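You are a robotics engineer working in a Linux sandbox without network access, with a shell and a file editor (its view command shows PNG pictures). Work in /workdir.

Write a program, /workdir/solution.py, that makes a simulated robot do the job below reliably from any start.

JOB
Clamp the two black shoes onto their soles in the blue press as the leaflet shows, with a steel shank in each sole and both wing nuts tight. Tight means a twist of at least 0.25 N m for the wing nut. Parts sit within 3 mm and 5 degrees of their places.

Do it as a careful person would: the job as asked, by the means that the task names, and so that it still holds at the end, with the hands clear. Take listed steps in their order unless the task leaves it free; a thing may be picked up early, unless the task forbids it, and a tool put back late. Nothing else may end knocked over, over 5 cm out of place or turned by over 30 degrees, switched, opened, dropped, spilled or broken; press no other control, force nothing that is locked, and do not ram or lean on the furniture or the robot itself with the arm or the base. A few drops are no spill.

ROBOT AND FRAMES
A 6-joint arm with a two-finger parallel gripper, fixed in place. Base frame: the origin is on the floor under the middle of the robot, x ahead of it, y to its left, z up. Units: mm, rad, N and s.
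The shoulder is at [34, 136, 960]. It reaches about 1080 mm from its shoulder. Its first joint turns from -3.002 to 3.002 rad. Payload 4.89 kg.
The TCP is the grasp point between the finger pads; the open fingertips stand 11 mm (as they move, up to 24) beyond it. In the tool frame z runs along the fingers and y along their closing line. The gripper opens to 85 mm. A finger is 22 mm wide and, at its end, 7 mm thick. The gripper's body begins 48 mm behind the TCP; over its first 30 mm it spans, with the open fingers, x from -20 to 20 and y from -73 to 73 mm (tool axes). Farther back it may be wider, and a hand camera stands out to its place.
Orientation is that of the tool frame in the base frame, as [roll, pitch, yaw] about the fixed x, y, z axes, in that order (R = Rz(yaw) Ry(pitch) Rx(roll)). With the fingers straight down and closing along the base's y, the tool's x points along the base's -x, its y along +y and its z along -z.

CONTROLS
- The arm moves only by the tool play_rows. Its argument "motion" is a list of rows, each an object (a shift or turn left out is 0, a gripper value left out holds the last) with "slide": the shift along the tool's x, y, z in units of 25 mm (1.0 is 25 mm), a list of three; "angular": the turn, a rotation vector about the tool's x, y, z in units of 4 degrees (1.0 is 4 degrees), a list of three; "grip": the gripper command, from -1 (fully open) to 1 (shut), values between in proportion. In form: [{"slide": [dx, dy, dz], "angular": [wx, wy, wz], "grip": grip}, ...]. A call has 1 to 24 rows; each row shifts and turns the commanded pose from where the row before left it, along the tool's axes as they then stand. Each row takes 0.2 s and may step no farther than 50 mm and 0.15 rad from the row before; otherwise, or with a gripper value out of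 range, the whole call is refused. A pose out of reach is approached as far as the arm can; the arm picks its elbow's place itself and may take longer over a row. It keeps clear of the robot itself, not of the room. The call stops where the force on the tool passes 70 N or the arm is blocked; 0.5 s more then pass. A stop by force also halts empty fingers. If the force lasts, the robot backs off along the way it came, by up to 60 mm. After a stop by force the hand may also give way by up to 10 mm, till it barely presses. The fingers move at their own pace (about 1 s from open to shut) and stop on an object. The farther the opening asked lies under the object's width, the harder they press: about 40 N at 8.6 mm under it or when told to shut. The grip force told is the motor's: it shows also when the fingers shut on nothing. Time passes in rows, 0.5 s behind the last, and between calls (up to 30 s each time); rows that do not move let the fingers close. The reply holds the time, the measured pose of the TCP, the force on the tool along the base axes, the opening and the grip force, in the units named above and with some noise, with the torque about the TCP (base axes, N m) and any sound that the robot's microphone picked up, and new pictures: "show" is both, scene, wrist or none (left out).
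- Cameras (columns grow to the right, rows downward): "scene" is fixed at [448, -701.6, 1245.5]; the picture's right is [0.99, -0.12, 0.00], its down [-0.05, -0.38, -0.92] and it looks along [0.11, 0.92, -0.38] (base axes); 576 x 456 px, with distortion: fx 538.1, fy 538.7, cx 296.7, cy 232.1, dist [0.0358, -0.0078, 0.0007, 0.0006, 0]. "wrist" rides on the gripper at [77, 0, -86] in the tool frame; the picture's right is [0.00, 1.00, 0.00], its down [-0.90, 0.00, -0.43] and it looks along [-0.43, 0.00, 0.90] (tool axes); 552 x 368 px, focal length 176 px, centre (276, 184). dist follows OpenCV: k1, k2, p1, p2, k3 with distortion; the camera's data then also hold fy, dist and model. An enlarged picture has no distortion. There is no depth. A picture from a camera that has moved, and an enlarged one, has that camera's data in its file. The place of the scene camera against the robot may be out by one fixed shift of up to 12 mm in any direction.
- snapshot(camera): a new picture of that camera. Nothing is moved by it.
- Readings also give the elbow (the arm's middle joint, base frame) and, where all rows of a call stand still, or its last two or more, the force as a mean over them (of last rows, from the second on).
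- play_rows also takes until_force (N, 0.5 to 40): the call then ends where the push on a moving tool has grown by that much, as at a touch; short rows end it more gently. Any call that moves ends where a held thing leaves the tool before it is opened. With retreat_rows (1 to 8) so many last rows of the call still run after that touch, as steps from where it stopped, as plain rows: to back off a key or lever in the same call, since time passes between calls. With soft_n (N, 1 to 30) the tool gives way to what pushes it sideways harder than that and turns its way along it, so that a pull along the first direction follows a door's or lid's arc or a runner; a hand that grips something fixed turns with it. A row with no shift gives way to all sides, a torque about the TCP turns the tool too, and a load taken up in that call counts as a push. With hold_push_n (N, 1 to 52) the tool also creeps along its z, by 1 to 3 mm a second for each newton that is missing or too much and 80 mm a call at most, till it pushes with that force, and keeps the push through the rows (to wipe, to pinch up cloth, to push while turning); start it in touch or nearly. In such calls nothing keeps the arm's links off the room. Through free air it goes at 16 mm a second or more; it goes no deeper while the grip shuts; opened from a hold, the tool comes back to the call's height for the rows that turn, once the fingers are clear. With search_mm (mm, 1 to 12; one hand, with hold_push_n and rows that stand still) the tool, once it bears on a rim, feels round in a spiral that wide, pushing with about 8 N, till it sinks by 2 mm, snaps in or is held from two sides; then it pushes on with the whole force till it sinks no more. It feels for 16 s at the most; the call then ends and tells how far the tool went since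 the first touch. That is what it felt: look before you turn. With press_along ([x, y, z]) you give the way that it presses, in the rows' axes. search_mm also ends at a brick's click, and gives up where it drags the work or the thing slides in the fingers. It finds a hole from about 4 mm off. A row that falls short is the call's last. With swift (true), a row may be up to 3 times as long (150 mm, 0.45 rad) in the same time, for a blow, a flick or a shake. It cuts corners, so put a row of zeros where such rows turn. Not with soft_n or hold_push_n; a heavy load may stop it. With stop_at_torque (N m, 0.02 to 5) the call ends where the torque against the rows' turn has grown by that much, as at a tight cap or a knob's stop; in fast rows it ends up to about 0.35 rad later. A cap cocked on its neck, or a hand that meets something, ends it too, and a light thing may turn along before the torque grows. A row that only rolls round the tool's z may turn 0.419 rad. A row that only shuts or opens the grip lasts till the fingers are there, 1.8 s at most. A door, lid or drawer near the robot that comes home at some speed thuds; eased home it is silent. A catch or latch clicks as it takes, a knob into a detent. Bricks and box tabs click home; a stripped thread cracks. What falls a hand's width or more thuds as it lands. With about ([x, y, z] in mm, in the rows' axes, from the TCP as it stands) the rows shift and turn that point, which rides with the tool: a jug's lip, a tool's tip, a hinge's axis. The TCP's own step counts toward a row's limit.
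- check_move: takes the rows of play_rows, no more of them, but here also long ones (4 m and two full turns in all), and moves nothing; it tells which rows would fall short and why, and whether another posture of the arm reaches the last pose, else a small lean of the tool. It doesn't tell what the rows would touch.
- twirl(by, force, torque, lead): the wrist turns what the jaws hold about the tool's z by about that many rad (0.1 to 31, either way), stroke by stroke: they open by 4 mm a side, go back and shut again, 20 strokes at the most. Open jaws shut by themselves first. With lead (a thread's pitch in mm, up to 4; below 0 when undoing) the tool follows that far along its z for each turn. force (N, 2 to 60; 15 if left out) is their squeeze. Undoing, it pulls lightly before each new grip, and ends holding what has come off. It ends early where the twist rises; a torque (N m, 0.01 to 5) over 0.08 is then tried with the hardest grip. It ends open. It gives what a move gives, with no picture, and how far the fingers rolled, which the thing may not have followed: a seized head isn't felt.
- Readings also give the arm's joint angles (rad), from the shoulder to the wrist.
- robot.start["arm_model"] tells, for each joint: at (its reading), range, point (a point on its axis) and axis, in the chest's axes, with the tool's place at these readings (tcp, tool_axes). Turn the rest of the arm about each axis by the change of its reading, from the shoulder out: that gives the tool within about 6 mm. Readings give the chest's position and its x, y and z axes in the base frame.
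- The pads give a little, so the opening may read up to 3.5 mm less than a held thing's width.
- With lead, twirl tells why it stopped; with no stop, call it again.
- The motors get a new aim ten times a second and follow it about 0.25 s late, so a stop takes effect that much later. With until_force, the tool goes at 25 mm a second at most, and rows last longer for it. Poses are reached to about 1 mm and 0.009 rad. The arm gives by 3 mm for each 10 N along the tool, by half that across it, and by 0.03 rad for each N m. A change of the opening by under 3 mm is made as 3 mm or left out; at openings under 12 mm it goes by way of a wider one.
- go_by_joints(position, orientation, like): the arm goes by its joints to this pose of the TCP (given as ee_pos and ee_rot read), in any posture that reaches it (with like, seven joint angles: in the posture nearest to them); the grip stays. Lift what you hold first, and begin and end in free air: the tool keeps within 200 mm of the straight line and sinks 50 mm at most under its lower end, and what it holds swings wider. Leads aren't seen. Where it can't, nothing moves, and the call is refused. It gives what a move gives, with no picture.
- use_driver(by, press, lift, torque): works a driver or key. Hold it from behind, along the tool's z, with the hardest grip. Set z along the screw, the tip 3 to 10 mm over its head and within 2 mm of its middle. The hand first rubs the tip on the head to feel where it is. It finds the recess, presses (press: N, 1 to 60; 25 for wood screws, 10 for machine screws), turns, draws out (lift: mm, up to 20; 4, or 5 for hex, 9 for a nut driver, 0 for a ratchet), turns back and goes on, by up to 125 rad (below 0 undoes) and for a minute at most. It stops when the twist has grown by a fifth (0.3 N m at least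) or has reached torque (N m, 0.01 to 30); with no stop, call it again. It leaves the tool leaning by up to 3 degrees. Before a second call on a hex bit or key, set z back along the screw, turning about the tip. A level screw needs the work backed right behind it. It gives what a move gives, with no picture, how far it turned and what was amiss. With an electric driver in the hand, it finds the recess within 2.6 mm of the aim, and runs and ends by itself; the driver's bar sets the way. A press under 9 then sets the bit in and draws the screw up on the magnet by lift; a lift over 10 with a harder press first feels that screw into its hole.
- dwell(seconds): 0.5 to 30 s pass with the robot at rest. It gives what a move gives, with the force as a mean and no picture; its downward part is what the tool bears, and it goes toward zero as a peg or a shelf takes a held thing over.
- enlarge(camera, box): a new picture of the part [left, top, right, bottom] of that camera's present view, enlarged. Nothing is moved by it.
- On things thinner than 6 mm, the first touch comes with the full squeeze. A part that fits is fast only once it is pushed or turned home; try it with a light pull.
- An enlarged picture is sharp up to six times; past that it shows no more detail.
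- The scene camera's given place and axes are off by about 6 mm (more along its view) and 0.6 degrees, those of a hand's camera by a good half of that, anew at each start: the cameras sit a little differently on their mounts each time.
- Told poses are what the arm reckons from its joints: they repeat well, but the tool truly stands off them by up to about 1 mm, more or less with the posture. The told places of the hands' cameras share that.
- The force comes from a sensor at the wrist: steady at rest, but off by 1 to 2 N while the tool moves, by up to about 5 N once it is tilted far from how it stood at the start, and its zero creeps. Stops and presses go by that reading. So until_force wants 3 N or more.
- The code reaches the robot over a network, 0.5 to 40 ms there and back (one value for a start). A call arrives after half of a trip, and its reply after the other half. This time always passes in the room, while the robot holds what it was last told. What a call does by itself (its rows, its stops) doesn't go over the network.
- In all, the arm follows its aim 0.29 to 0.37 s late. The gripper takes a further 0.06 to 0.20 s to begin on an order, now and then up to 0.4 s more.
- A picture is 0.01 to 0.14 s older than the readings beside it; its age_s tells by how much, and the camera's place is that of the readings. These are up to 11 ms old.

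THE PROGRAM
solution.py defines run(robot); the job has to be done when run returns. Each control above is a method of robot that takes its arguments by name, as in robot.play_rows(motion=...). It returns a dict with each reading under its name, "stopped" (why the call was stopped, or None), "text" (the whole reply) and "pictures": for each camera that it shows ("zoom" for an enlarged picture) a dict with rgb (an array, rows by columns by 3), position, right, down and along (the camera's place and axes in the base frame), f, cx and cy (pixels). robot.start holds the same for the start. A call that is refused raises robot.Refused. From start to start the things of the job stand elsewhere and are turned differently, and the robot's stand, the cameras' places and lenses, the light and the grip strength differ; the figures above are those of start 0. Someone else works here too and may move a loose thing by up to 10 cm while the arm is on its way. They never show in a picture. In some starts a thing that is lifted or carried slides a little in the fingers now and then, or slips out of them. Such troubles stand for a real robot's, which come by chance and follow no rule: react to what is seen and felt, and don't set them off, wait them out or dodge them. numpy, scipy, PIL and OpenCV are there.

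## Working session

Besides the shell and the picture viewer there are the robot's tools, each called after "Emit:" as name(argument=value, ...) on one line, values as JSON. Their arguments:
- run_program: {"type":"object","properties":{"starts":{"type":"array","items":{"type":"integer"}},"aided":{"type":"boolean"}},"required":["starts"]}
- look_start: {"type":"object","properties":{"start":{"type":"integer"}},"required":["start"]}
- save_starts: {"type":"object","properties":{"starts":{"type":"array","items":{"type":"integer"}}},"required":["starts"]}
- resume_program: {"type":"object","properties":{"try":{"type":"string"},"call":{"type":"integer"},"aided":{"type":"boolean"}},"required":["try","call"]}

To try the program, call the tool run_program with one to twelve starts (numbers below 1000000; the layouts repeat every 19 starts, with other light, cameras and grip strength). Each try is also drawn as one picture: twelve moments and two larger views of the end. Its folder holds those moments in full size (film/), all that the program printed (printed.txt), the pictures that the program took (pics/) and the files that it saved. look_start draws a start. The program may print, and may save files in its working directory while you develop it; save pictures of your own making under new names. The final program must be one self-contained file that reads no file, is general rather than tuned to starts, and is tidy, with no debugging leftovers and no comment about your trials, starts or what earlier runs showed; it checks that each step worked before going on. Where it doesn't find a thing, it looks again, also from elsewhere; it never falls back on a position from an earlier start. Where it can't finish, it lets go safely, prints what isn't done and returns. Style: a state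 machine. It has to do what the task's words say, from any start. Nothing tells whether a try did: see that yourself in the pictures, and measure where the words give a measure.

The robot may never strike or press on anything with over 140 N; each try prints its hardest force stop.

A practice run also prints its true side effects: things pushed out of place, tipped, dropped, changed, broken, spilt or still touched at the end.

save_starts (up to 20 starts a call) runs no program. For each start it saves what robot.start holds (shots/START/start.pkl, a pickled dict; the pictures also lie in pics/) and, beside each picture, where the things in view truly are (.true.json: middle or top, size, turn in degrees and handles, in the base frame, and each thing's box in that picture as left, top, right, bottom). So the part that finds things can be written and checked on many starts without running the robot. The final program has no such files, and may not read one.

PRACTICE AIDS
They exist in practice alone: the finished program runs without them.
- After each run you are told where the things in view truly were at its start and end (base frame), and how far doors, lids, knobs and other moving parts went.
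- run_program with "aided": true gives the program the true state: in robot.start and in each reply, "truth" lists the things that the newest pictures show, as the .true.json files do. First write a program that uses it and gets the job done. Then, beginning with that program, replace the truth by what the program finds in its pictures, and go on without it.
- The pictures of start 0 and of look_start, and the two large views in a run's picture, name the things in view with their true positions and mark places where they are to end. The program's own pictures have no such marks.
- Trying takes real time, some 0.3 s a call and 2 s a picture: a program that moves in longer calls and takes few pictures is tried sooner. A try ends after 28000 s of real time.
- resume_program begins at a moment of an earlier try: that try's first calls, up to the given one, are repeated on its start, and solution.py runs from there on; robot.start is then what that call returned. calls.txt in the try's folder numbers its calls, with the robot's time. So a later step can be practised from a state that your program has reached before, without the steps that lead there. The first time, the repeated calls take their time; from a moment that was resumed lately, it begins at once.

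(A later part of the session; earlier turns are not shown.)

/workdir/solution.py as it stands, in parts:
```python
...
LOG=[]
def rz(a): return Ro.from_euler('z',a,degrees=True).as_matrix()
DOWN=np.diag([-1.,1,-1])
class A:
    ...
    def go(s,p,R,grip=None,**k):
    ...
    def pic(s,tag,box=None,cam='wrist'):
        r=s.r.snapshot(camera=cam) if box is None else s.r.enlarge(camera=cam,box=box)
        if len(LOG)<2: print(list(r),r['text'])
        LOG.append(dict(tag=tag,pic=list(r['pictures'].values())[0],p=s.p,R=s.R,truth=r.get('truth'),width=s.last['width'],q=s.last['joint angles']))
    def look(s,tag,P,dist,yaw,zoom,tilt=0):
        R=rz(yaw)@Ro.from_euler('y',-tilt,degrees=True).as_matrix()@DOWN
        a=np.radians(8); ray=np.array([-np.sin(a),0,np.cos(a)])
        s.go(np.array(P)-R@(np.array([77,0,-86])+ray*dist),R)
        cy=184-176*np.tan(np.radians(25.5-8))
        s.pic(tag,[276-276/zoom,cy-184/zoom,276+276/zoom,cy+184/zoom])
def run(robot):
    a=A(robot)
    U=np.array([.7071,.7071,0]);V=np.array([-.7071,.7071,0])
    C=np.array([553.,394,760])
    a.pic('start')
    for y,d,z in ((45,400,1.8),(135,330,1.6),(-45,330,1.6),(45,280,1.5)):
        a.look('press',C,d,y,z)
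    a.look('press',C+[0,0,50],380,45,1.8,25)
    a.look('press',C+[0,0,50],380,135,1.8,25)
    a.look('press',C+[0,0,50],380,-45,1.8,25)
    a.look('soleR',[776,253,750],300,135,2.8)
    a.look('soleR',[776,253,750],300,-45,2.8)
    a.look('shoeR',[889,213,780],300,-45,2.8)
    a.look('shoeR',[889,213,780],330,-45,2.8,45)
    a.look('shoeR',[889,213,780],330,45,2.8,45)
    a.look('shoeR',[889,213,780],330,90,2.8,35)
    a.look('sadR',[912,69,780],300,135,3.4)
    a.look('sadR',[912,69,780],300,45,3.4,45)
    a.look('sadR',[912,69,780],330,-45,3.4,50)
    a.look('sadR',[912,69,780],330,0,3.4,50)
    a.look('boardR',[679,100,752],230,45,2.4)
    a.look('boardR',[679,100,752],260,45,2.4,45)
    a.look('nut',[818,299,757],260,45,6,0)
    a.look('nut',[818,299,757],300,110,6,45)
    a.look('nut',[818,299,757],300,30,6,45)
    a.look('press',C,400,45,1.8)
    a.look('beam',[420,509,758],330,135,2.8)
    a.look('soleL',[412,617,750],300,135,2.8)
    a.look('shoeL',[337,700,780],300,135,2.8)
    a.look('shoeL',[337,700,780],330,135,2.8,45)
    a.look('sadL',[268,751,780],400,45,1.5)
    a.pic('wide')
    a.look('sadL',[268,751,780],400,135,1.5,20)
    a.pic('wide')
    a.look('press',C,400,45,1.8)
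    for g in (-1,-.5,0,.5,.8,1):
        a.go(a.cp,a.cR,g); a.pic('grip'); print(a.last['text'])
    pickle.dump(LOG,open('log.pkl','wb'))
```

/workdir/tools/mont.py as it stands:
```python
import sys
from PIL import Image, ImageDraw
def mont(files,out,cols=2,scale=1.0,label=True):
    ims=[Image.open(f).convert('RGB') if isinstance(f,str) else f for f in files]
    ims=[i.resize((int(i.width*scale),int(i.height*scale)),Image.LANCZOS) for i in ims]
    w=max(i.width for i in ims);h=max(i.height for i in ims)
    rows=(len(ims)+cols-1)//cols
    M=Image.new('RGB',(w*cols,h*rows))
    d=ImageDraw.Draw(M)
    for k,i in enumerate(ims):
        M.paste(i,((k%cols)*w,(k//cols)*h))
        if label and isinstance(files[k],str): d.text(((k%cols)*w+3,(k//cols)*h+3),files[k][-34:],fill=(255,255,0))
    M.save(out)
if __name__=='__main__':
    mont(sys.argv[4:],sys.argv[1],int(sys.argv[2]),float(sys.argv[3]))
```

```bash
cd /workdir; grep -E '^go|^\[' runs/004_start12/printed.txt | cut -c1-170|head -34; ls runs/004_start12; cat > tools/lg.py <<'E'
import pickle,sys
from PIL import Image,ImageDraw
sys.path.insert(0,'/workdir/tools')
from mont import mont
L=pickle.load(open(sys.argv[1],'rb'))
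ims=[]
for i in map(int,sys.argv[5:]):
    im=Image.fromarray(L[i]['pic']['rgb']);ImageDraw.Draw(im).text((3,3),f"{i} {L[i]['tag']}",fill=(255,255,0));ims.append(im)
mont(ims,sys.argv[2],int(sys.argv[3]),float(sys.argv[4]))
E
python3 tools/lg.py runs/004_start12/log.pkl v/a.png 3 1.15 1 2 4 5 8 10 11 12 13 14 15 16;python3 tools/lg.py runs/004_start12/log.pkl v/b.png 3 1.15 18 19 20 21 22 24 25 27 29 31 36 38
```

```text
['stopped', 'text', 'taken', 'truth', 'pictures'] taken
go [ 0.5 -0.1 -0.2] [-0.21 -0.12  0.28] None 2.8 85.3 [0.7, -0.2, 0.7] [0.469, 0.358, 0.0, 1.33, 1.689, 1.567, -0.311]
['stopped', 'text', '1.80 times; it has an f, cx and cy of its own', 'truth', 'pictures'] 1.80 times; it has an f, cx and cy of its own
go [0.4 0.6 0. ] [-0.21 -0.11  0.09] None 6.9 85.3 [1.0, 0.5, 0.9] [0.51, 0.339, 0.0, 1.538, 1.873, 1.571, -1.845]
go [ 0.5  0.6 -0.3] [-0.21 -0.    0.18] None 12.2 85.3 [1.1, 0.4, 0.3] [0.414, 0.353, 0.0, 1.52, 1.876, 1.569, 1.203]
go [-0.1  0.8 -0.2] [-0.03  0.29 -0.13] None 15.3 85.3 [1.3, -0.3, 0.1] [0.482, 0.471, 0.0, 1.478, 1.944, 1.573, -0.305]
go [-0.5  0.3  0.2] [ 0.18 -0.1  -0.06] None 17.0 85.3 [0.2, 0.8, 1.1] [0.307, -0.138, 0.0, 2.012, 2.269, 1.377, -0.44]
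go [-0.3  0.2  0. ] [ 0.08  0.08 -0.02] None 20.1 85.3 [-0.7, 1.3, 0.7] [0.178, 0.442, 0.0, 1.169, 1.354, 1.216, -2.224]
go [-0.5  0.7  0.1] [-0.29 -0.1   0.06] None 25.4 85.3 [1.5, -1.2, 0.9] [0.785, 0.333, 0.0, 1.389, 1.728, 2.009, 1.571]
go [-0.6  0.3  0.2] [ 0.21 -0.06  0.09] None 30.7 85.3 [0.4, 0.6, 0.2] [0.201, 0.635, 0.0, 1.19, 1.827, 1.567, -2.154]
go [-0.9 -0.3 -0.2] [0.09 0.   0.13] None 36.0 85.3 [0.9, 0.5, 0.2] [0.126, 0.716, 0.0, 1.054, 1.768, 1.573, 0.913]
go [-1.2 -0.4  0. ] [0.09 0.   0.01] None 37.4 85.3 [0.8, 0.7, 0.4] [0.063, 1.105, 0.0, 0.253, 1.358, 1.573, 0.848]
go [-0.5  0.1  0.3] [ 0.2  -0.21  0.29] None 39.5 85.3 [1.7, -2.1, 0.8] [0.45, 0.73, 0.0, 1.274, 2.321, 2.306, 1.119]
go [-1.5  0.1  0.2] [ 0.25 -0.21 -0.13] None 42.6 85.3 [-0.7, 0.8, 3.2] [-0.246, 0.463, 0.0, 1.778, 2.724, 0.92, -0.866]
go [-1.1 -0.   0.5] [-0.02  0.11  0.1 ] None 44.5 85.3 [-1.6, 1.3, 0.8] [-0.208, 0.88, 0.0, 0.749, 1.485, 0.976, -1.822]
go [-0.9  0.2  1.3] [-0.09 -0.11 -0.02] None 46.8 85.3 [0.7, 0.0, -0.1] [-0.049, 0.887, 0.0, 0.67, 1.553, 1.571, -2.405]
go [-2.1  0.2  1.1] [ 0.28 -0.09  0.07] None 50.1 85.3 [-0.7, 0.7, 2.3] [-0.421, 0.565, 0.0, 1.623, 2.539, 0.85, -1.068]
go [-0.7 -0.4  0.8] [ 0.14 -0.19  0.19] None 54.2 85.3 [2.4, -2.6, 2.3] [0.284, 0.668, 0.0, 1.525, 2.716, 2.311, 0.867]
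go [-0.4 -0.6  0.3] [-0.02 -0.19  0.06] None 56.1 85.3 [1.2, -0.8, 2.7] [-0.133, 0.438, 0.0, 2.035, 3.346, 1.47, -0.084]
go [-1.1 -0.8  0.7] [ 0.03 -0.17  0.39] None 58.8 85.3 [0.3, -0.6, -0.2] [-0.005, 0.511, 0.0, 1.578, 2.091, 1.567, -0.785]
go [-0.8 -0.4  0.5] [0.06 0.02 0.15] None 60.9 85.3 [-0.7, 1.3, 2.2] [-0.506, 0.248, 0.0, 2.302, 2.819, 0.824, -1.183]
go [ 0.3 -1.1  0.6] [ 0.21  0.17 -0.01] None 63.4 85.3 [-0.4, 0.1, 0.0] [0.236, 0.972, 0.0, 0.672, 1.642, 1.574, -0.548]
go [-0.1 -2.2  0.6] [ 0.41 -0.03  0.09] None 66.1 85.3 [-2.7, 1.8, 1.0] [-0.134, 1.035, 0.0, 0.621, 1.225, 0.89, -2.204]
go [-0.  -0.7  0.9] [ 0.17 -0.32  0.08] None 68.9 85.3 [-1.0, 0.4, 2.1] [0.033, 0.454, 0.0, 2.014, 3.197, 1.232, -0.358]
go [-1.  -0.3  0.9] [ 0.26 -0.23  0.22] None 70.8 85.3 [1.0, 1.0, -0.3] [0.473, 0.354, 0.0, 1.335, 1.693, 1.574, -0.309]
go [0.4 0.6 0.1] [-0.09  0.17  0.21] None 73.9 85.3 [0.4, -0.3, 0.1] [0.791, 0.342, 0.0, 1.536, 1.878, 1.574, -1.562]
go [0.4 0.6 0.4] [-0.21  0.4   0.21] None 75.2 85.3 [0.1, -0.6, 0.2] [0.915, 0.583, 0.0, 1.274, 1.852, 1.576, -1.438]
go [ 0.8  0.4 -0.1] [0.02 0.17 0.21] None 76.5 85.3 [0.4, 0.9, 0.5] [1.061, 0.684, 0.0, 1.03, 1.714, 1.574, -1.292]
go [ 1.4 -0.2  0.9] [0.16 0.02 0.06] None 78.5 85.3 [-1.5, 1.6, 0.7] [0.56, 0.548, 0.0, 1.435, 1.766, 0.81, -1.881]
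go [ 1.   0.6 -0.2] [ 0.09 -0.23  0.33] None 82.0 85.3 [0.4, -0.6, 0.5] [1.119, 0.789, 0.0, 0.597, 1.388, 1.574, 0.339]
go [0.8 0.  0.4] [ 0.08  0.12 -0.02] None 85.1 85.3 [-0.4, 0.3, -0.4] [0.902, 0.511, 0.0, 1.133, 1.689, 1.225, -1.445]
go [ 0.6 -0.7  1.2] [ 0.03 -0.06  0.1 ] None 88.4 85.3 [0.2, 0.3, 1.1] [0.469, 0.358, 0.0, 1.328, 1.686, 1.569, -0.316]
go [ 0.5 -0.7  1.2] [ 0.03 -0.11 -0.01] None 89.3 85.3 [0.4, 0.7, 1.4] [0.469, 0.358, 0.0, 1.328, 1.686, 1.571, -0.316]
go [ 0.5 -0.7  1.2] [ 0.03 -0.11 -0.01] None 90.6 64.5 [0.1, 0.5, 1.3] [0.469, 0.358, 0.0, 1.328, 1.686, 1.571, -0.316]
calls.txt
film
film.png
log.pkl
pics
printed.txt
solution.py
```

View /workdir/v/a.png

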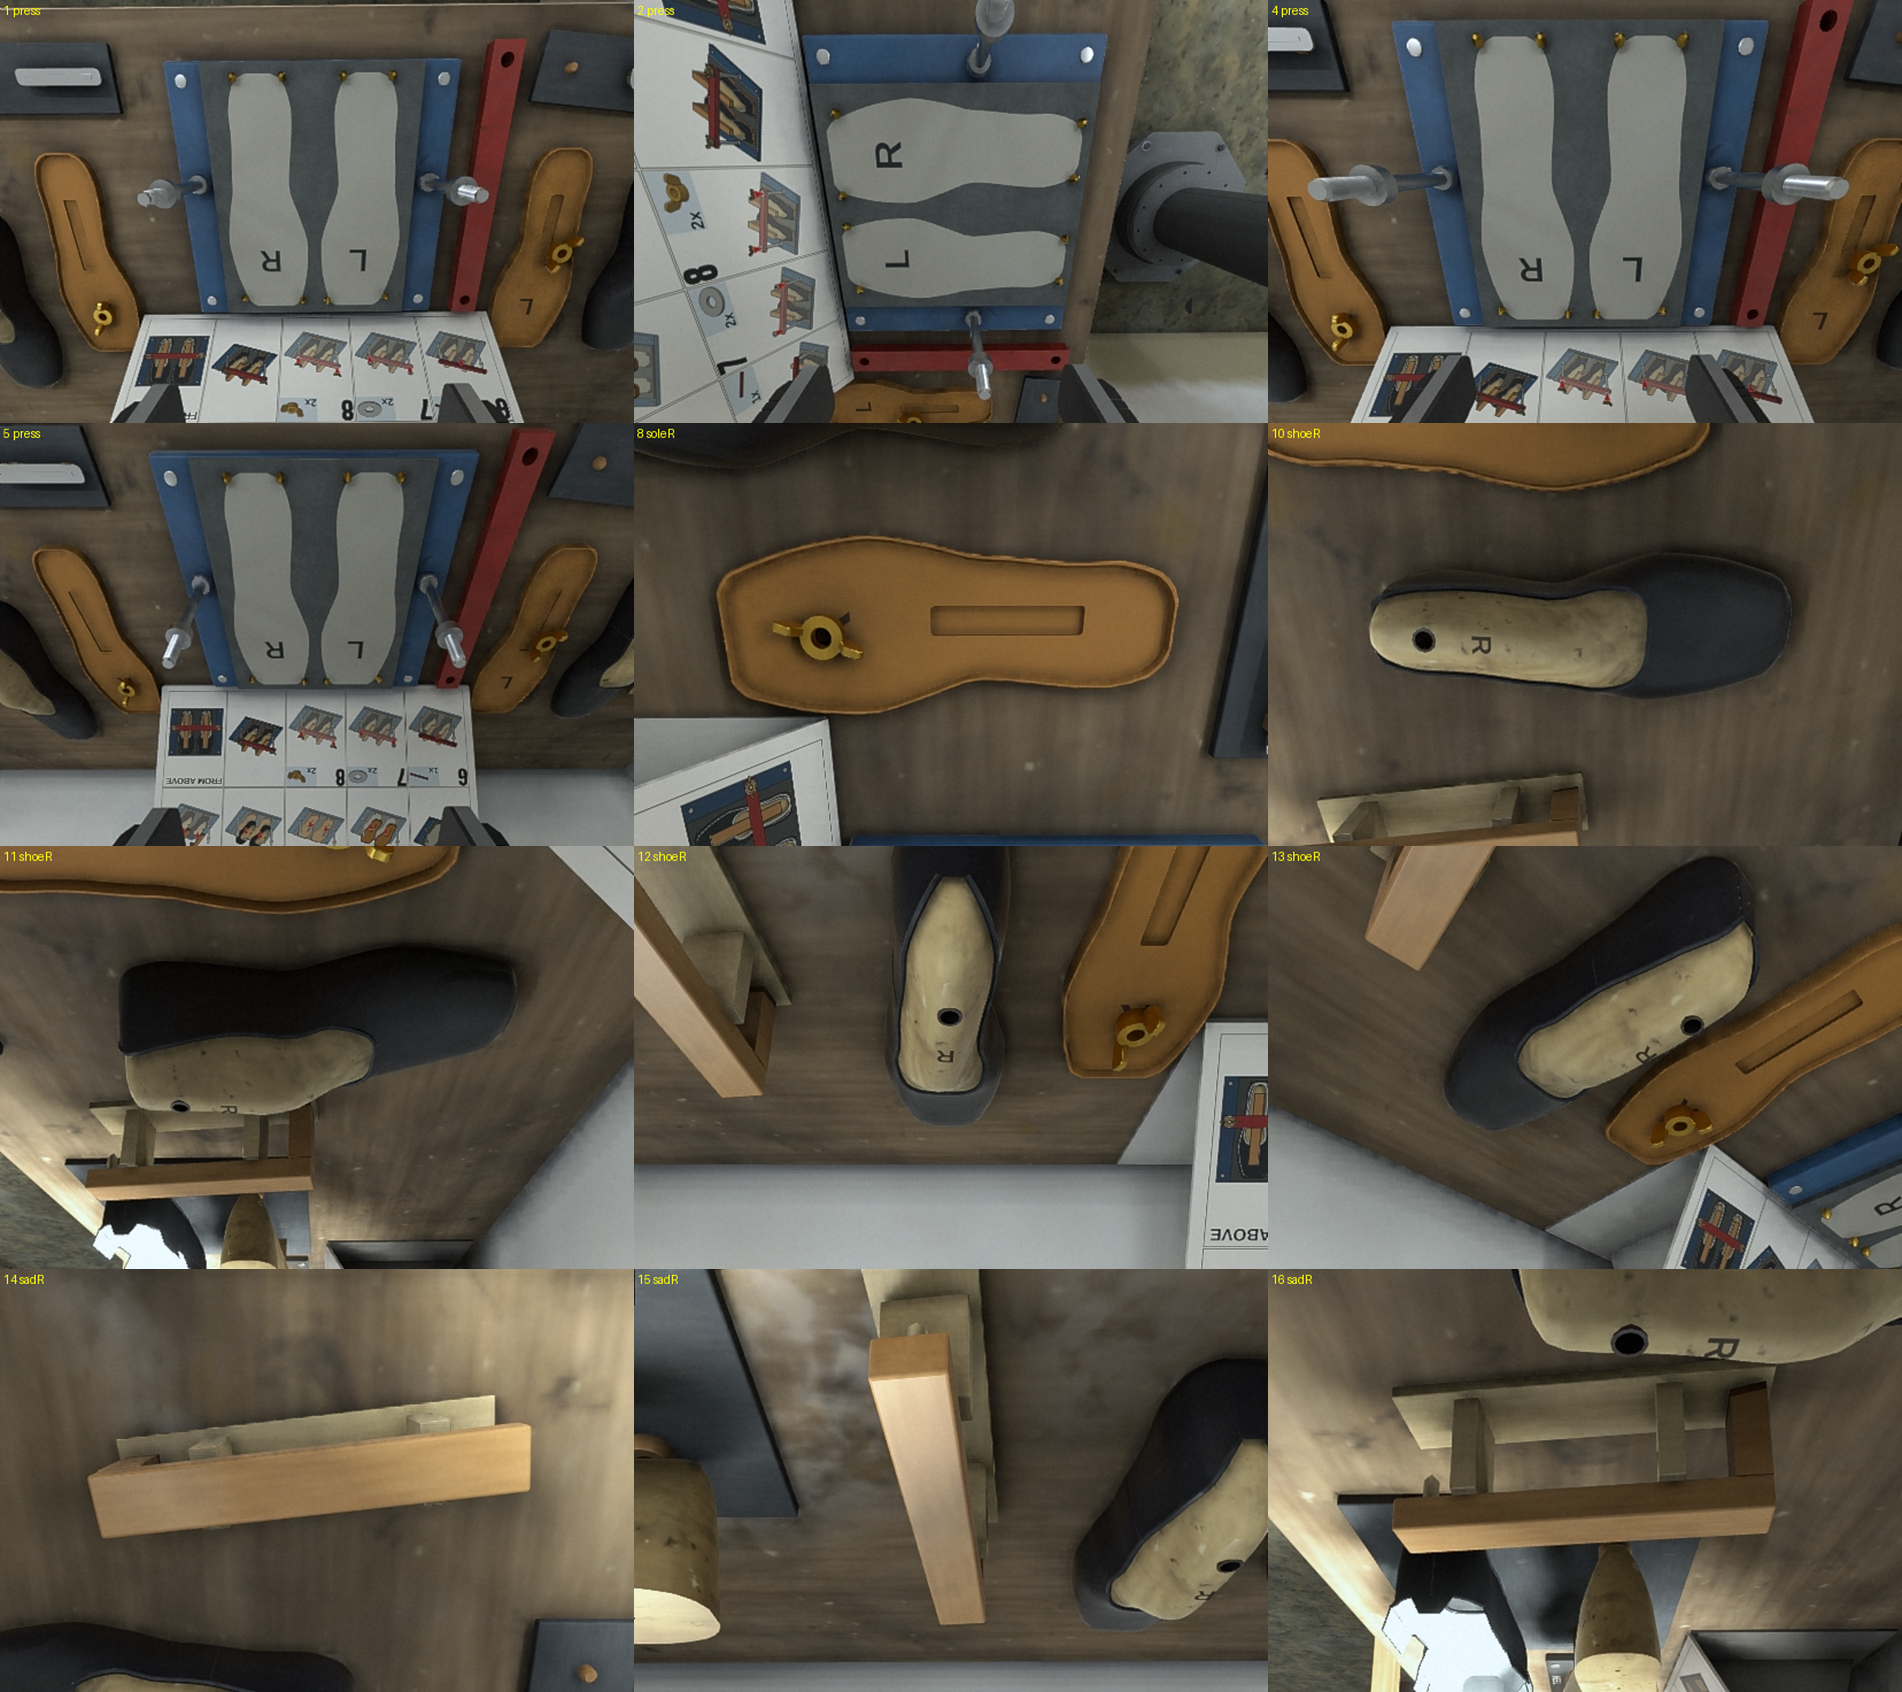

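View /workdir/v/b.png

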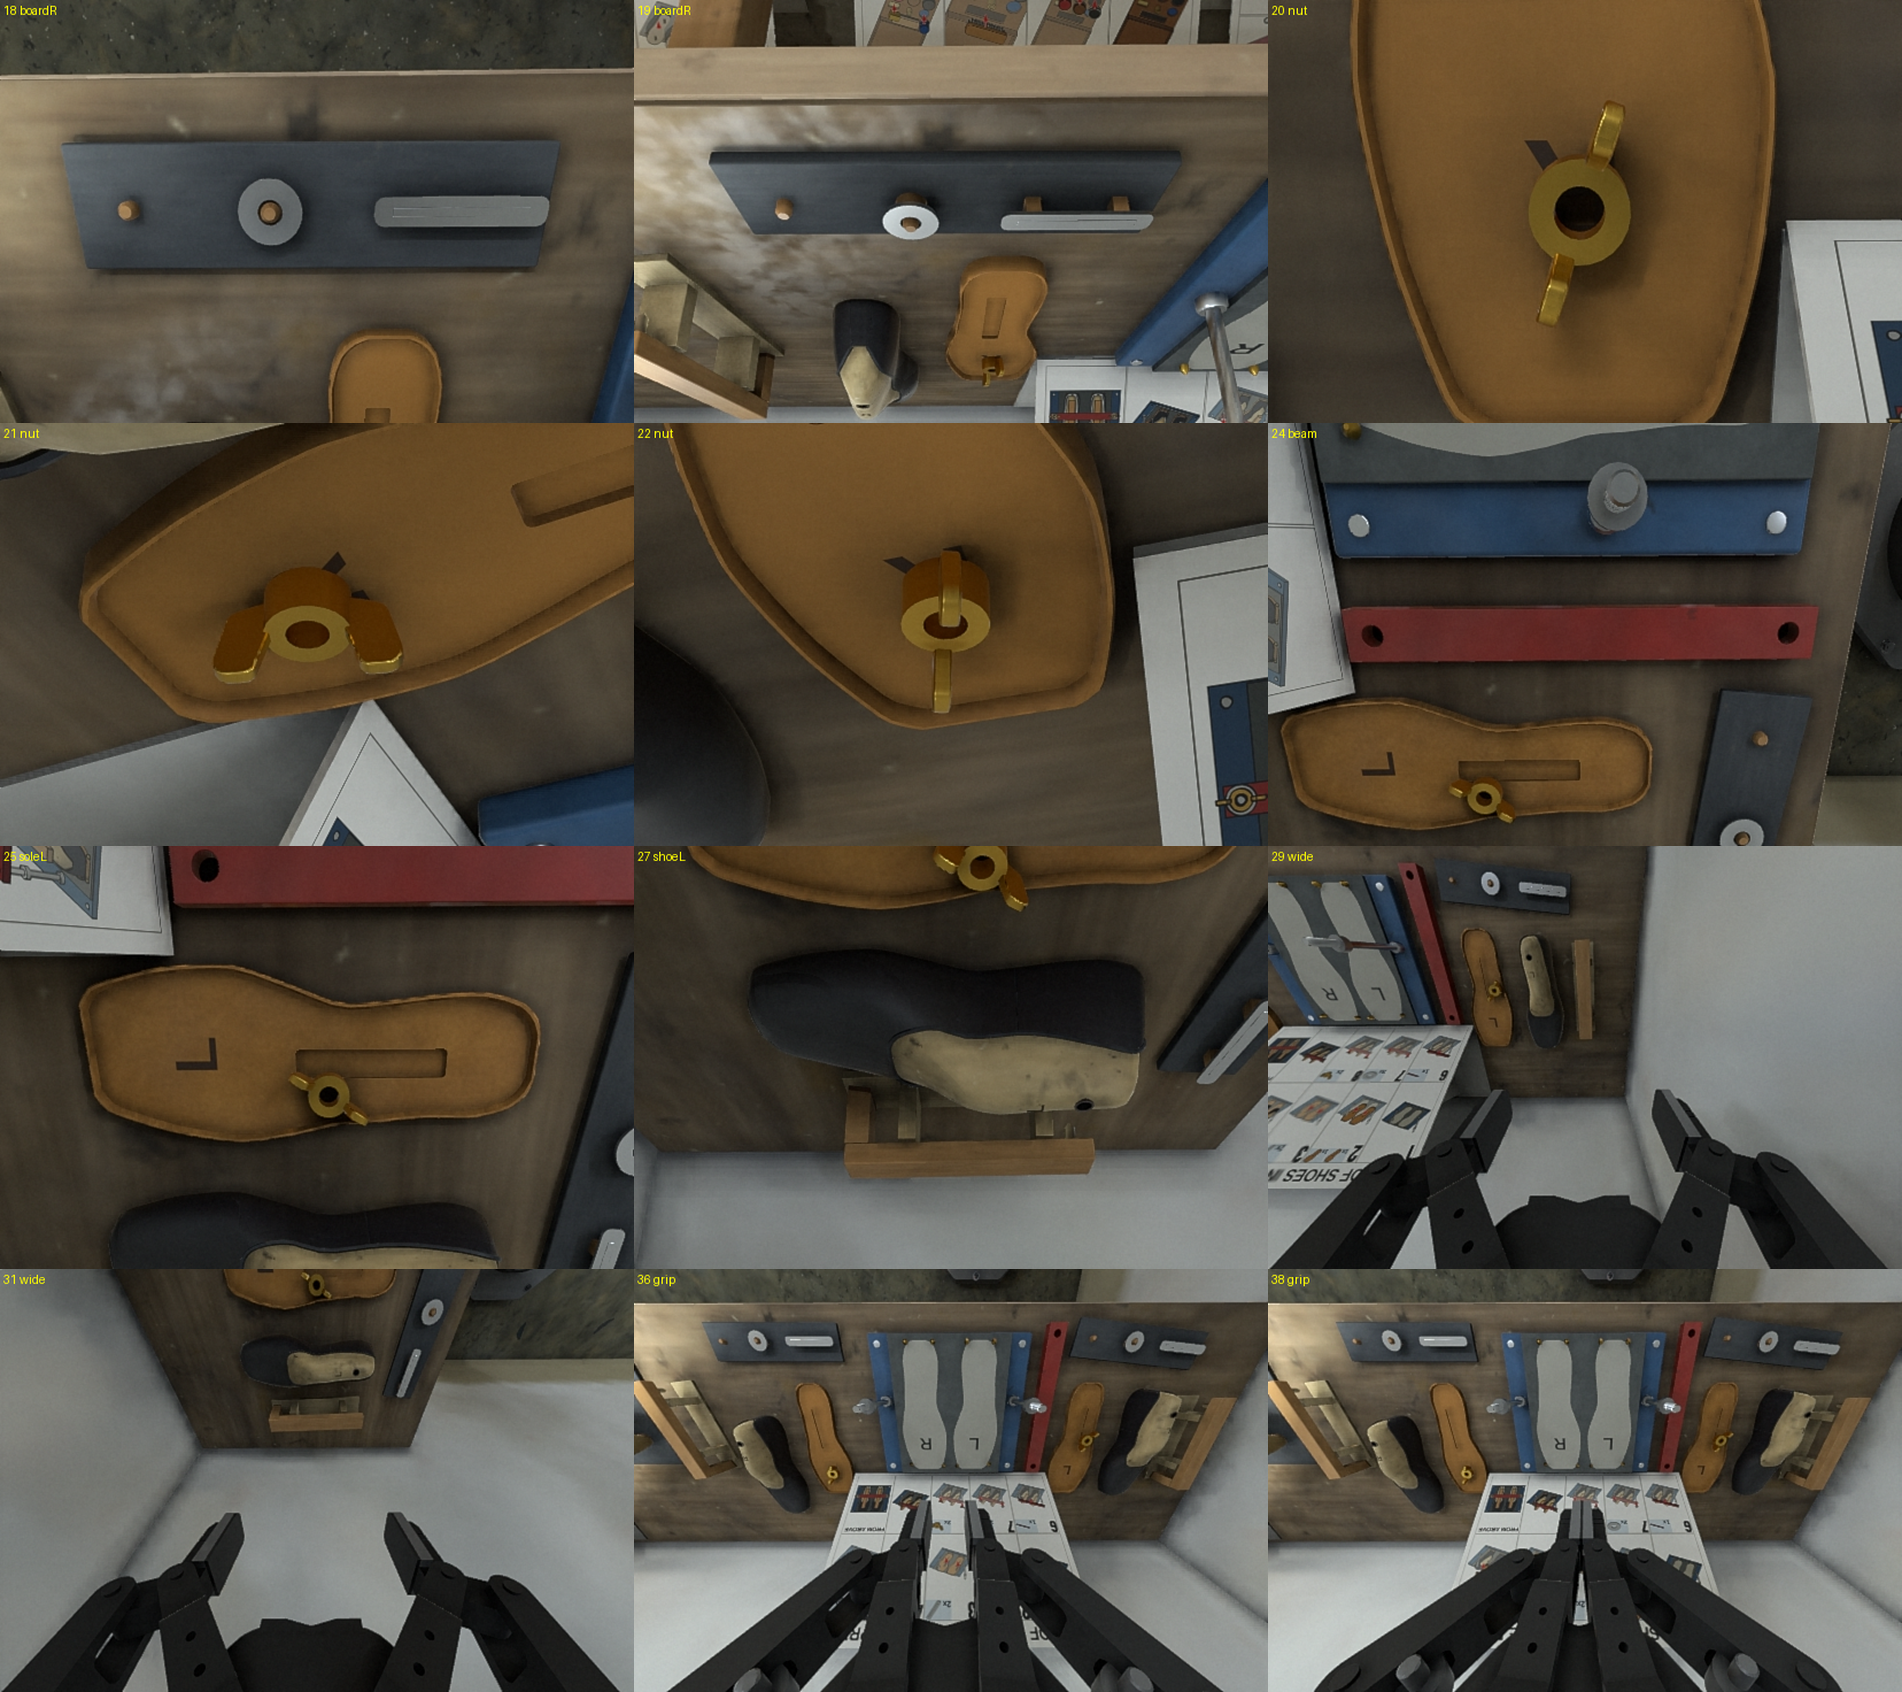

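```bash
cd /workdir; cat > tools/m0.py <<'E'
import pickle,numpy as np,cv2,sys
from scipy.spatial.transform import Rotation as Ro
from scipy.optimize import least_squares
from PIL import Image
np.set_printoptions(precision=2,suppress=True,linewidth=200)
L=pickle.load(open('runs/004_start12/log.pkl','rb'))
def cam(e,d):
    p=e['pic'];R=np.c_[p['right'],p['down'],p['along']];u,_,vt=np.linalg.svd(R);R=u@vt
    return R@Ro.from_rotvec(d[3:6]).as_matrix(),p['position']+R@d[:3]
def proj(e,d,P):
    R,c=cam(e,d);q=(P-c)@R;p=e['pic']
    return q[...,:2]/q[...,2:]*p['f']*(1+(d[6] if len(d)>6 else 0))+[p['cx']+OFF,p['cy']+OFF]
OFF=0
def back(e,d,uv,z):
    R,c=cam(e,d);p=e['pic'];r=R@np.array([(uv[0]-p['cx'])/p['f'],(uv[1]-p['cy'])/p['f'],1]);return c+r*(z-c[2])/r[2]
d=np.zeros(6)
S=np.array([back(L[1],d,np.array(uv)/1.15,758) for uv in ((180,80),(444,78),(212,300),(418,298))])
print(S)
obs=[]
for i in (1,2,3,4,5,6,7,23,24,32,33,29):
    g=L[i]['pic']['rgb'].astype(float)[...,0]
    for k in range(4):
        uv=proj(L[i],d,S[k]);x,y=np.round(uv).astype(int)
        if not(15<x<537 and 15<y<353): continue
        rad=5*L[i]['pic']['f']/np.linalg.norm(S[k]-L[i]['pic']['position'])
        w=g[y-14:y+15,x-14:x+15];b=cv2.GaussianBlur(w,(0,0),rad*.6)-cv2.GaussianBlur(w,(0,0),rad*1.5);b[:6]=b[-6:]=0;b[:,:6]=b[:,-6:]=0
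        cy,cx=np.unravel_index(b.argmax(),b.shape)
        Y,X=np.mgrid[:29,:29];m=np.hypot(X-cx,Y-cy)<rad+2.5
        lo,hi=np.percentile(w[m],15),np.percentile(w[m],85)
        ww=np.clip((w-lo-.25*(hi-lo))/(.3*(hi-lo)),0,1)*m
        obs.append((i,k,np.array([x-14+(ww*X).sum()/ww.sum(),y-14+(ww*Y).sum()/ww.sum()])))
for OFF in (0,-.5):
  def res(x): return np.concatenate([proj(L[i],x[:6],x[6+3*k:9+3*k])-uv for i,k,uv in obs])
  r=least_squares(res,np.r_[d,S.ravel()],loss='soft_l1',f_scale=.4,x_scale=np.r_[1,1,1,.003,.003,.003,np.ones(12)])
  print(OFF,r.cost,r.x[:3],np.degrees(r.x[3:6]));P=r.x[6:].reshape(4,3);print(P,P.mean(0),np.linalg.norm(P[0]-P[1]),np.linalg.norm(P[0]-P[2]))
for o,e in zip(obs,r.fun.reshape(-1,2)): print(o[0],o[1],e,end='; ')
E
python3 tools/m0.py
```

```text
[[559.89 223.57 758.  ]
 [388.9  394.63 758.  ]
 [711.95 376.92 758.  ]
 [540.85 547.06 758.  ]]
0 3.7864172997236984 [ 1.61  1.29 -0.56] [-0.04  0.18  0.09]
[[558.68 226.42 758.55]
 [387.41 397.39 758.55]
 [711.52 380.1  758.51]
 [539.8  550.7  758.91]] [549.35 388.65 758.63] 241.99660662174878 216.75005384268678
-0.5 3.741057388951 [ 1.47  1.12 -0.1 ] [0.04 0.1  0.12]
[[558.57 226.48 758.51]
 [387.5  397.58 758.48]
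 [711.48 380.07 758.43]
 [539.96 550.63 758.91]] [549.38 388.69 758.59] 241.94856984577564 216.73510787248475
1 0 [0.09 0.37]; 1 1 [-0.26 -0.08]; 1 2 [0.01 0.17]; 1 3 [ 0.08 -0.03]; 2 0 [0.11 0.09]; 2 1 [ 0.34 -0.59]; 2 2 [0.03 0.32]; 2 3 [ 0.24 -0.29]; 3 0 [-0.18 -0.02]; 3 1 [-0.49 -0.87]; 3 2 [0.04 0.02]; 3 3 [ 0.13 -1.08]; 4 0 [-0.07  0.95]; 4 1 [ 0.57 -0.44]; 4 2 [-0.19  0.01]; 4 3 [-0.04 -0.2 ]; 5 0 [-0.27 -1.1 ]; 5 1 [-0.46  0.5 ]; 5 2 [0.33 0.19]; 5 3 [ 0.16 -0.03]; 6 0 [0.34 0.96]; 6 1 [ 0.59 -0.3 ]; 6 2 [ 0.36 -0.25]; 6 3 [ 0.43 -0.1 ]; 7 0 [-0.04 -0.14]; 7 1 [0.34 0.16]; 7 2 [ 0.27 -0.21]; 7 3 [ 0.5  -0.04]; 23 0 [-0.41  0.19]; 23 1 [-0.31  0.47]; 23 2 [-0.36  0.08]; 23 3 [-0.38  0.08]; 24 1 [-0.03  0.68]; 24 3 [-0.16 -0.12]; 32 0 [-0.07  0.08]; 32 1 [-0.37 -0.02]; 32 2 [-0.  0.]; 32 3 [-0.02 -0.23]; 33 0 [-0.04 -0.02]; 33 1 [-0.02 -0.07]; 33 2 [-0.08 -0.01]; 33 3 [-0.1  -0.03]; 29 1 [0.22 0.25]; 29 2 [-0.11 -0.23]; 29 3 [-0.26 -0.21]; 
```

```bash
cd /workdir; cat > tools/mm.py <<'E'
import pickle,numpy as np,cv2,sys
from scipy.spatial.transform import Rotation as Ro
from scipy.optimize import least_squares
from PIL import Image
sys.path.insert(0,'/workdir/tools')
from mont import mont
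np.set_printoptions(precision=2,suppress=True,linewidth=200)
L=pickle.load(open('/workdir/runs/004_start12/log.pkl','rb'))
D=np.r_[1.47,1.12,-.1,np.radians([.04,.1,.12])]
def cam(i):
    p=L[i]['pic'];R=np.c_[p['right'],p['down'],p['along']];u,_,vt=np.linalg.svd(R);R=u@vt
    return R@Ro.from_rotvec(D[3:6]).as_matrix(),p['position']+R@D[:3]
def proj(i,P):
    R,c=cam(i);q=(P-c)@R;p=L[i]['pic']
    return q[...,:2]/q[...,2:]*p['f']+[p['cx']-.5,p['cy']-.5]
def ray(i,uv):
    R,c=cam(i);p=L[i]['pic'];r=R@np.array([(uv[0]+.5-p['cx'])/p['f'],(uv[1]+.5-p['cy'])/p['f'],1]);return c,r/np.linalg.norm(r)
def back(i,uv,z):
    c,r=ray(i,uv);return c+r*(z-c[2])/r[2]
def tri(*obs):
    A=0;b=0
    for i,uv in obs:
        c,r=ray(i,uv);M=np.eye(3)-np.outer(r,r);A=A+M;b=b+M@c
    return np.linalg.solve(A,b)
def fr(x,y,z,yaw):
    T=np.eye(4);T[:3,:3]=Ro.from_euler('z',yaw,degrees=True).as_matrix();T[:3,3]=x,y,z;return T
def ap(T,P): return np.asarray(P)@T[:3,:3].T+T[:3,3]
def loc(T,P): return (np.asarray(P)-T[:3,3])@T[:3,:3]
PR=fr(549.4,388.7,740,45)
def ortho(i,T,xr,yr,z,s,grid=10,axes=(0,1,2)):
    xs=np.arange(xr[0],xr[1],1/s);ys=np.arange(yr[1],yr[0],-1/s)
    X,Y=np.meshgrid(xs,ys);P=np.zeros(X.shape+(3,));P[...,axes[0]]=X;P[...,axes[1]]=Y;P[...,axes[2]]=z
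    uv=proj(i,ap(T,P)).astype(np.float32)
    im=cv2.remap(L[i]['pic']['rgb'],uv[...,0],uv[...,1],cv2.INTER_CUBIC)
    if grid:
        im=(255*(im/255.)**.7).astype(np.uint8)
        for x in range(int(np.ceil(xr[0]/grid))*grid,xr[1],grid):
            for y in range(int(np.ceil(yr[0]/grid))*grid,yr[1],grid):
                c=(int((x-xr[0])*s),int((yr[1]-y)*s));cv2.circle(im,c,1 if x and y else 2,(0,255,255),-1)
            if x%(2*grid)==0: cv2.putText(im,str(x),(int((x-xr[0])*s)-8,10),0,.35,(255,255,0))
        for y in range(int(np.ceil(yr[0]/grid))*grid,yr[1],grid):
            cv2.putText(im,str(y),(0,int((yr[1]-y)*s)+3),0,.35,(255,255,0))
    return im
def show(ims,cols=1,out='/workdir/v/a.png'): mont([Image.fromarray(i) for i in ims],out,cols)
E
python3 - <<'E'
import sys;sys.path.insert(0,'tools')
from mm import *
# height of pad / plate by photo-consistency
for name,xr,yr in (('pad',(-110,110),(-90,90)),):
  for z in np.arange(18,26,.5):
    ims=[ortho(i,PR,xr,yr,z,2,0).astype(float).mean(2) for i in (1,2,3,4,5,6,7)]
    ims=[(i-i.mean())/i.std() for i in ims]
    print(z,np.round(np.var(ims,0).mean(),4),end='; ')
def m(x,y): return ((x%634)/1.15,(y%423)/1.15)
print()
print('stud top R',loc(PR,tri((1,m(144,199)),(4,m(1319,188)),(5,m(169,661)))))
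print('stud top L',loc(PR,tri((1,m(482,197)),(4,m(1837,187)),(5,m(460,661)),(2,m(986,393)))))
for n,i,uv,z in (('front edge',1,(300,7),0),('leafR',1,(142,316),0),('leafL',1,(488,312),0),('corner',29,(1625,1098),0),('left edge',29,(1648,870),0),('back',29,(1500,1098),0),('c31',31,(200,1449),0),('c31',31,(410,1447),0),('fixture',14,(530,1620),8),('fixture',15,(797,1515),8)):
    print(n,loc(PR,back(i,m(*uv),740+z)))
show([ortho(1,PR,(-130,130),(-140,140),22,3.2),ortho(5,PR,(-140,140),(0,200),-15,3.2,axes=(1,2,0))],2)
E
```

```text
18.0 0.1263; 18.5 0.1153; 19.0 0.1041; 19.5 0.0927; 20.0 0.081; 20.5 0.0694; 21.0 0.0579; 21.5 0.0472; 22.0 0.0377; 22.5 0.0304; 23.0 0.0259; 23.5 0.0248; 24.0 0.0272; 24.5 0.0326; 25.0 0.0405; 25.5 0.05; 
stud top R [ -19.83 -115.94  152.26]
stud top L [-20.07 116.61 152.86]
front edge [-165.07  -10.27    0.  ]
leafR [ 135.53 -216.22    0.  ]
leafL [134.36 216.33   0.  ]
corner [334.97 560.7    0.  ]
left edge [-130.35  562.08    0.  ]
back [332.84 228.65   0.  ]
c31 [338.47 559.93   0.  ]
c31 [-165.19  555.86    0.  ]
fixture [ -80.36 -407.16    8.  ]
fixture [ 106.69 -563.81    8.  ]
```

View /workdir/v/a.png

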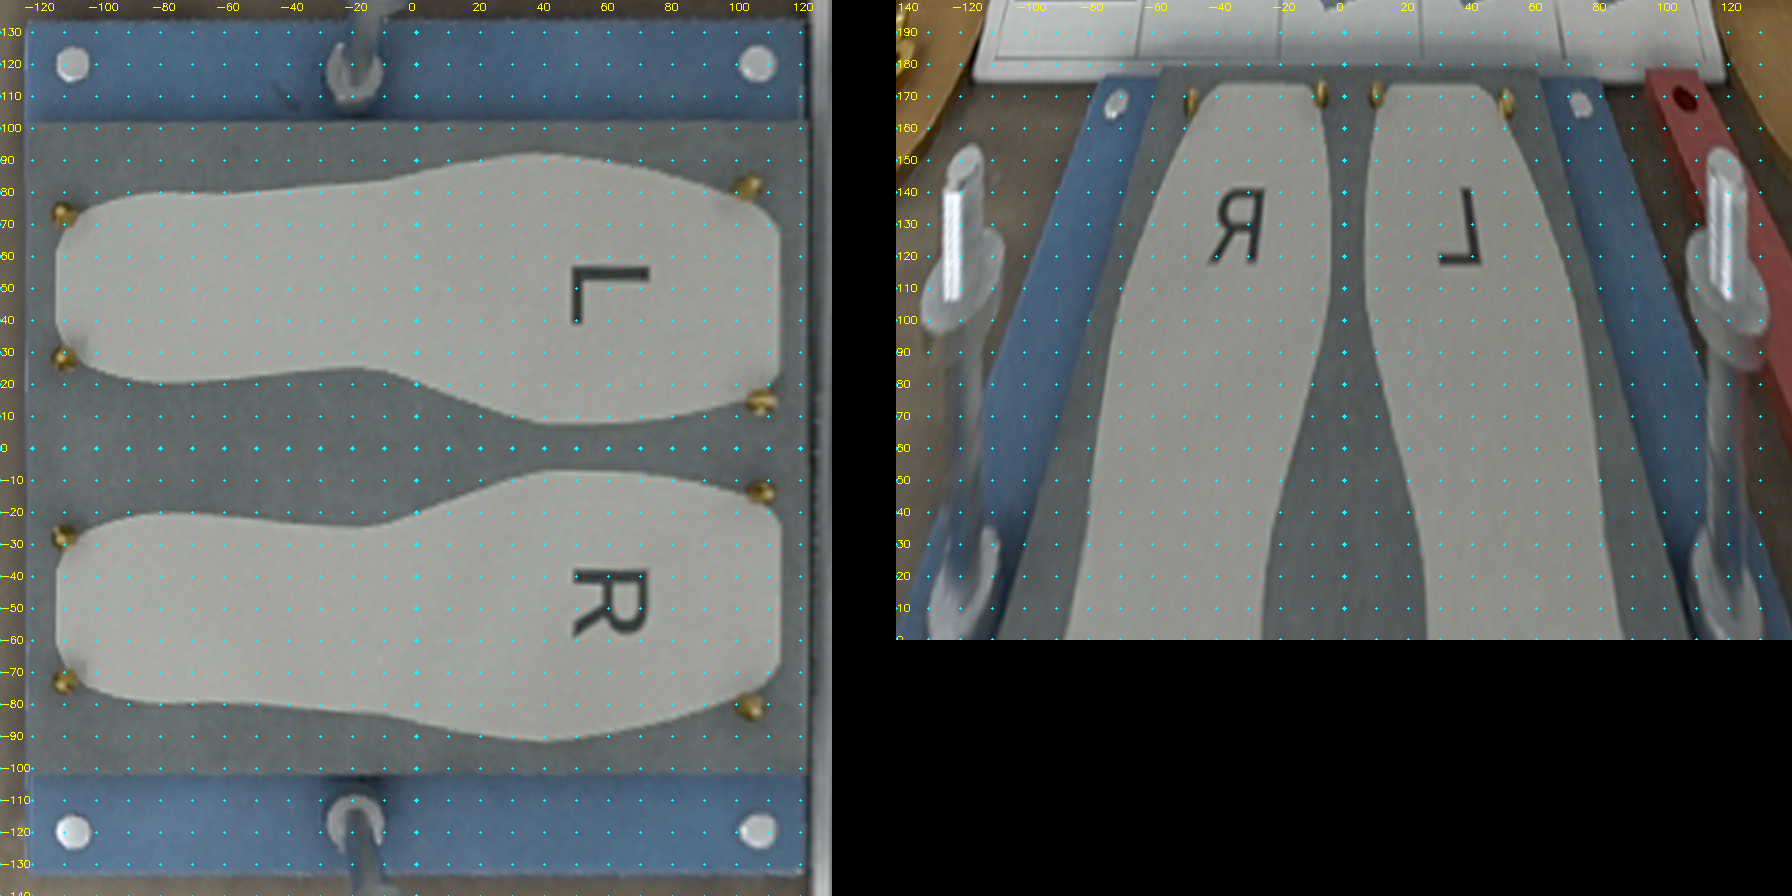

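```bash
cd /workdir; cp solution.py tools/explore1.py; python3 - <<'E'
s=open('tools/explore1.py').read()
s=s[:s.index('def run')]+'''
def run(robot):
    a=A(robot)
    U=np.array([.7071,.7071,0]);V=np.array([-.7071,.7071,0]);Z=np.array([0,0,1.])
    C=np.array([408.,459.4,740])
    for y in (45,135,90,0,-45):
        a.go(C-20*U+330*Z,rz(y)@DOWN); a.pic('cal',[110,20,442,241])
    a.look('leaf',C+165*U-165*V+60*Z,260,45,6,45)
    for y,t in ((45,0),(45,55),(100,55),(135,0),(135,40)):
        a.look('studR',C-20*U-116.5*V+135*Z,260,y,6,t)
    a.look('studRfoot',C-20*U-116.5*V+70*Z,330,135,3,55)
    a.look('sad',[709,-23,752],260,135,3)
    a.look('sad',[709,-23,752],300,45,3,40)
    a.look('nut',[633,6,752],220,45,6,0)
    a.look('nut',[633,6,752],260,55,6,65)
    a.look('board',[543,91,755],260,45,6,70)
    a.look('board',[484,152,755],260,45,6,70)
    a.look('board',[484,152,755],220,45,6,0)
    a.look('sad',[709,-23,752],300,-45,3)
    a.look('sad',[709,-23,752],300,-45,3,35)
    a.look('nut',[633,6,752],260,-35,6,55)
    for y,t in ((-45,0),(-45,25),(0,35),(45,0),(45,35),(45,60),(90,45),(135,50),(135,25),(135,0)):
        a.look('shoe',[702,175,785],300,y,2.6 if y in(135,-45) else 2.1,t)
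    a.look('sole',[634,253,746],280,135,2.8,0)
    a.look('sole',[634,253,746],280,45,2,10)
    a.look('sole',[634,253,746],300,45,3,50)
    a.look('wall',C+400*V-165*U,450,45,1.2,0)
    a.look('wall',C+400*V-165*U,450,135,1.2,0);a.pic('wide')
    a.look('press',C-100*U,450,135,1.2,0);a.pic('wide')
    a.go(C-250*U+330*Z,rz(0)@DOWN)
    for y,g in ((0,-1),(90,-1),(90,.5)):
        a.go(a.cp,rz(y)@DOWN,g)
        p=robot.start['pictures']['scene'];d=a.p+[0,0,90]-p['position']
        x=p['cx']+p['f']*d@p['right']/(d@p['along']);y=p['cy']+p['f']*d@p['down']/(d@p['along'])
        a.pic('hand',[max(0,x-90),max(0,y-72),x+90,y+72],'scene')
    pickle.dump(LOG,open('log.pkl','wb'))
'''
open('solution.py','w').write(s)
E
```

```text
(no output)
```

Emit:
run_program(starts=[2])

```text
start 2: the program crashed; ended at 71 s after 72 calls; force stops 0; side effects: none; picture: runs/005_start2/film.png
truly, at the start (base frame, mm): left gum cup sole middle [270.0, 617.0, 746.0], turned 45.0 degrees; left black shoe without sole middle [200.0, 694.0, 777.0], turned 48.0 degrees; press saddle middle [76.0, 722.0, 752.0], turned -130.0 degrees; steel shank middle [58.0, 584.0, 759.0], turned -47.0 degrees; press washer middle [116.0, 522.0, 759.0], turned -47.0 degrees; right gum cup sole middle [634.0, 253.0, 746.0], turned 45.0 degrees; right black shoe without sole middle [702.0, 175.0, 777.0], turned 46.0 degrees; press saddle middle [709.0, -23.0, 752.0], turned 38.0 degrees; steel shank middle [484.0, 152.0, 759.0], turned -46.0 degrees; press washer middle [543.0, 91.0, 759.0], turned -46.0 degrees; press beam middle [278.0, 509.0, 749.0], turned 45.0 degrees; wing nut middle [251.0, 599.0, 757.0], turned 165.0 degrees; wing nut middle [633.0, 6.0, 751.0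], turned -125.0 degrees; left hardware board middle [103.0, 535.0, 752.0], turned -47.0 degrees; left saddle rest middle [113.0, 729.0, 766.0], turned 45.0 degrees; leaflet middle [567.0, 550.0, 873.0], turned -45.0 degrees
truly, at the end (base frame, mm): left gum cup sole middle [270.0, 617.0, 746.0], turned 45.0 degrees; left black shoe without sole middle [200.0, 694.0, 777.0], turned 48.0 degrees; right gum cup sole middle [634.0, 253.0, 746.0], turned 45.0 degrees; right black shoe without sole middle [702.0, 175.0, 777.0], turned 46.0 degrees; press saddle middle [709.0, -23.0, 752.0], turned 38.0 degrees; steel shank middle [484.0, 152.0, 759.0], turned -46.0 degrees; press washer middle [543.0, 91.0, 759.0], turned -46.0 degrees; press beam middle [278.0, 509.0, 749.0], turned 45.0 degrees; wing nut middle [251.0, 599.0, 757.0], turned 165.0 degrees; wing nut middle [633.0, 6.0, 751.0], turned -125.0 degrees
truly, parts that move: heel end flap of the upper turns from 110 (shut) to 0 (open) degrees: -0 at the start, -0 to -0 on the way, -0 at the end; near heel flap of the upper turns from 110 (shut) to 0 (open) degrees: -0 at the start, -0 to -0 on the way, -0 at the end; far heel flap of the upper turns from 110 (shut) to 0 (open) degrees: -0 at the start, -0 to -0 on the way, -0 at the end; near waist flap of the upper turns from 110 (shut) to 0 (open) degrees: -0 at the start, -0 to -0 on the way, -0 at the end
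, 0.7, 8.3] [-1.29, 0.269, 0.0, 2.026, 0.742, 0.337, -2.135]
go [-140.3 -444.9   91. ] [-23.09 -67.3   -3.63] None 53.7 85.3 [-0.4, 1.1, 5.0] [-1.025, 0.442, 0.0, 1.37, 0.78, 0.679, -2.412]
go [ -89.4 -359.7    4.5] [-22.03 -60.78  10.55] None 55.4 85.3 [-1.6, 1.0, 7.1] [-1.133, 0.714, 0.0, 1.511, 0.38, 0.586, -3.063]
go [ -41.7 -305.3   50.4] [-18.5  -36.89  16.16] None 56.2 85.3 [-1.5, 0.8, 7.0] [-1.14, 0.728, 0.0, 1.536, 0.391, 0.585, -3.061]
go [-140.5 -302.4   20.2] [ 18.95 -54.48  22.16] None 57.3 85.3 [-1.3, 0.9, 6.4] [-1.089, 0.764, 0.0, 1.403, 0.384, 0.644, -3.056]
go [-231.4 -330.4   30.9] [ 62.62 -48.48  31.03] None 58.1 85.3 [-1.3, 1.2, 6.2] [-1.068, 0.792, 0.0, 1.342, 0.379, 0.67, -3.06]
go [-145.4 -372.8   74.1] [ 43.43 -48.78  54.79] None 59.6 85.3 [-0.5, 0.6, 4.5] [-0.981, 0.532, 0.0, 1.292, 0.726, 0.733, -2.534]
go [ -43.5 -389.1  138.1] [ 16.51 -48.35  67.97] None 61.0 85.3 [0.4, 0.3, 2.6] [-0.801, 0.396, 0.0, 1.176, 0.998, 0.925, -2.089]
go [  83.7 -367.2  231.2] [ 16.56 -48.44  67.88] None 62.5 85.3 [-0.1, 0.0, 3.0] [-0.621, 0.386, 0.0, 1.134, 1.073, 0.836, -1.888]
go [  41.8 -370.3  202.4] [-36.28 -16.44  75.44] None 65.5 85.3 [0.2, 0.4, 3.7] [-0.682, 0.269, 0.0, 1.382, 1.374, 0.806, -0.237]
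go [  17.9 -192.7  245.1] [ 20.98 -16.51  80.94] None 67.4 85.3 [-2.2, 0.3, 6.1] [-0.705, -0.403, 0.0, 2.267, 2.525, 0.866, 0.4]
go [ 676.7 -511.   427.6] [-36.41 -33.36  76.38] None 70.5 85.3 [-0.9, 0.0, 3.7] [-0.278, 0.494, 0.0, 0.093, 0.953, 0.848, 0.49]
Traceback (most recent call last):
  File "solution.py", line 58, in run
    a.look('wall',C+400*V-165*U,450,45,1.2,0)
    ~~~~~~^^^^^^^^^^^^^^^^^^^^^^^^^^^^^^^^^^^
  File "solution.py", line 31, in look
    s.pic(tag,[276-276/zoom,cy-184/zoom,276+276/zoom,cy+184/zoom])
    ~~~~~^^^^^^^^^^^^^^^^^^^^^^^^^^^^^^^^^^^^^^^^^^^^^^^^^^^^^^^^^
  File "solution.py", line 23, in pic
    r=s.r.snapshot(camera=cam) if box is None else s.r.enlarge(camera=cam,box=box)
                                                   ~~~~~~~~~~~^^^^^^^^^^^^^^^^^^^^
Refused: -24.82592017603443 is not a number from 0 to 368
```

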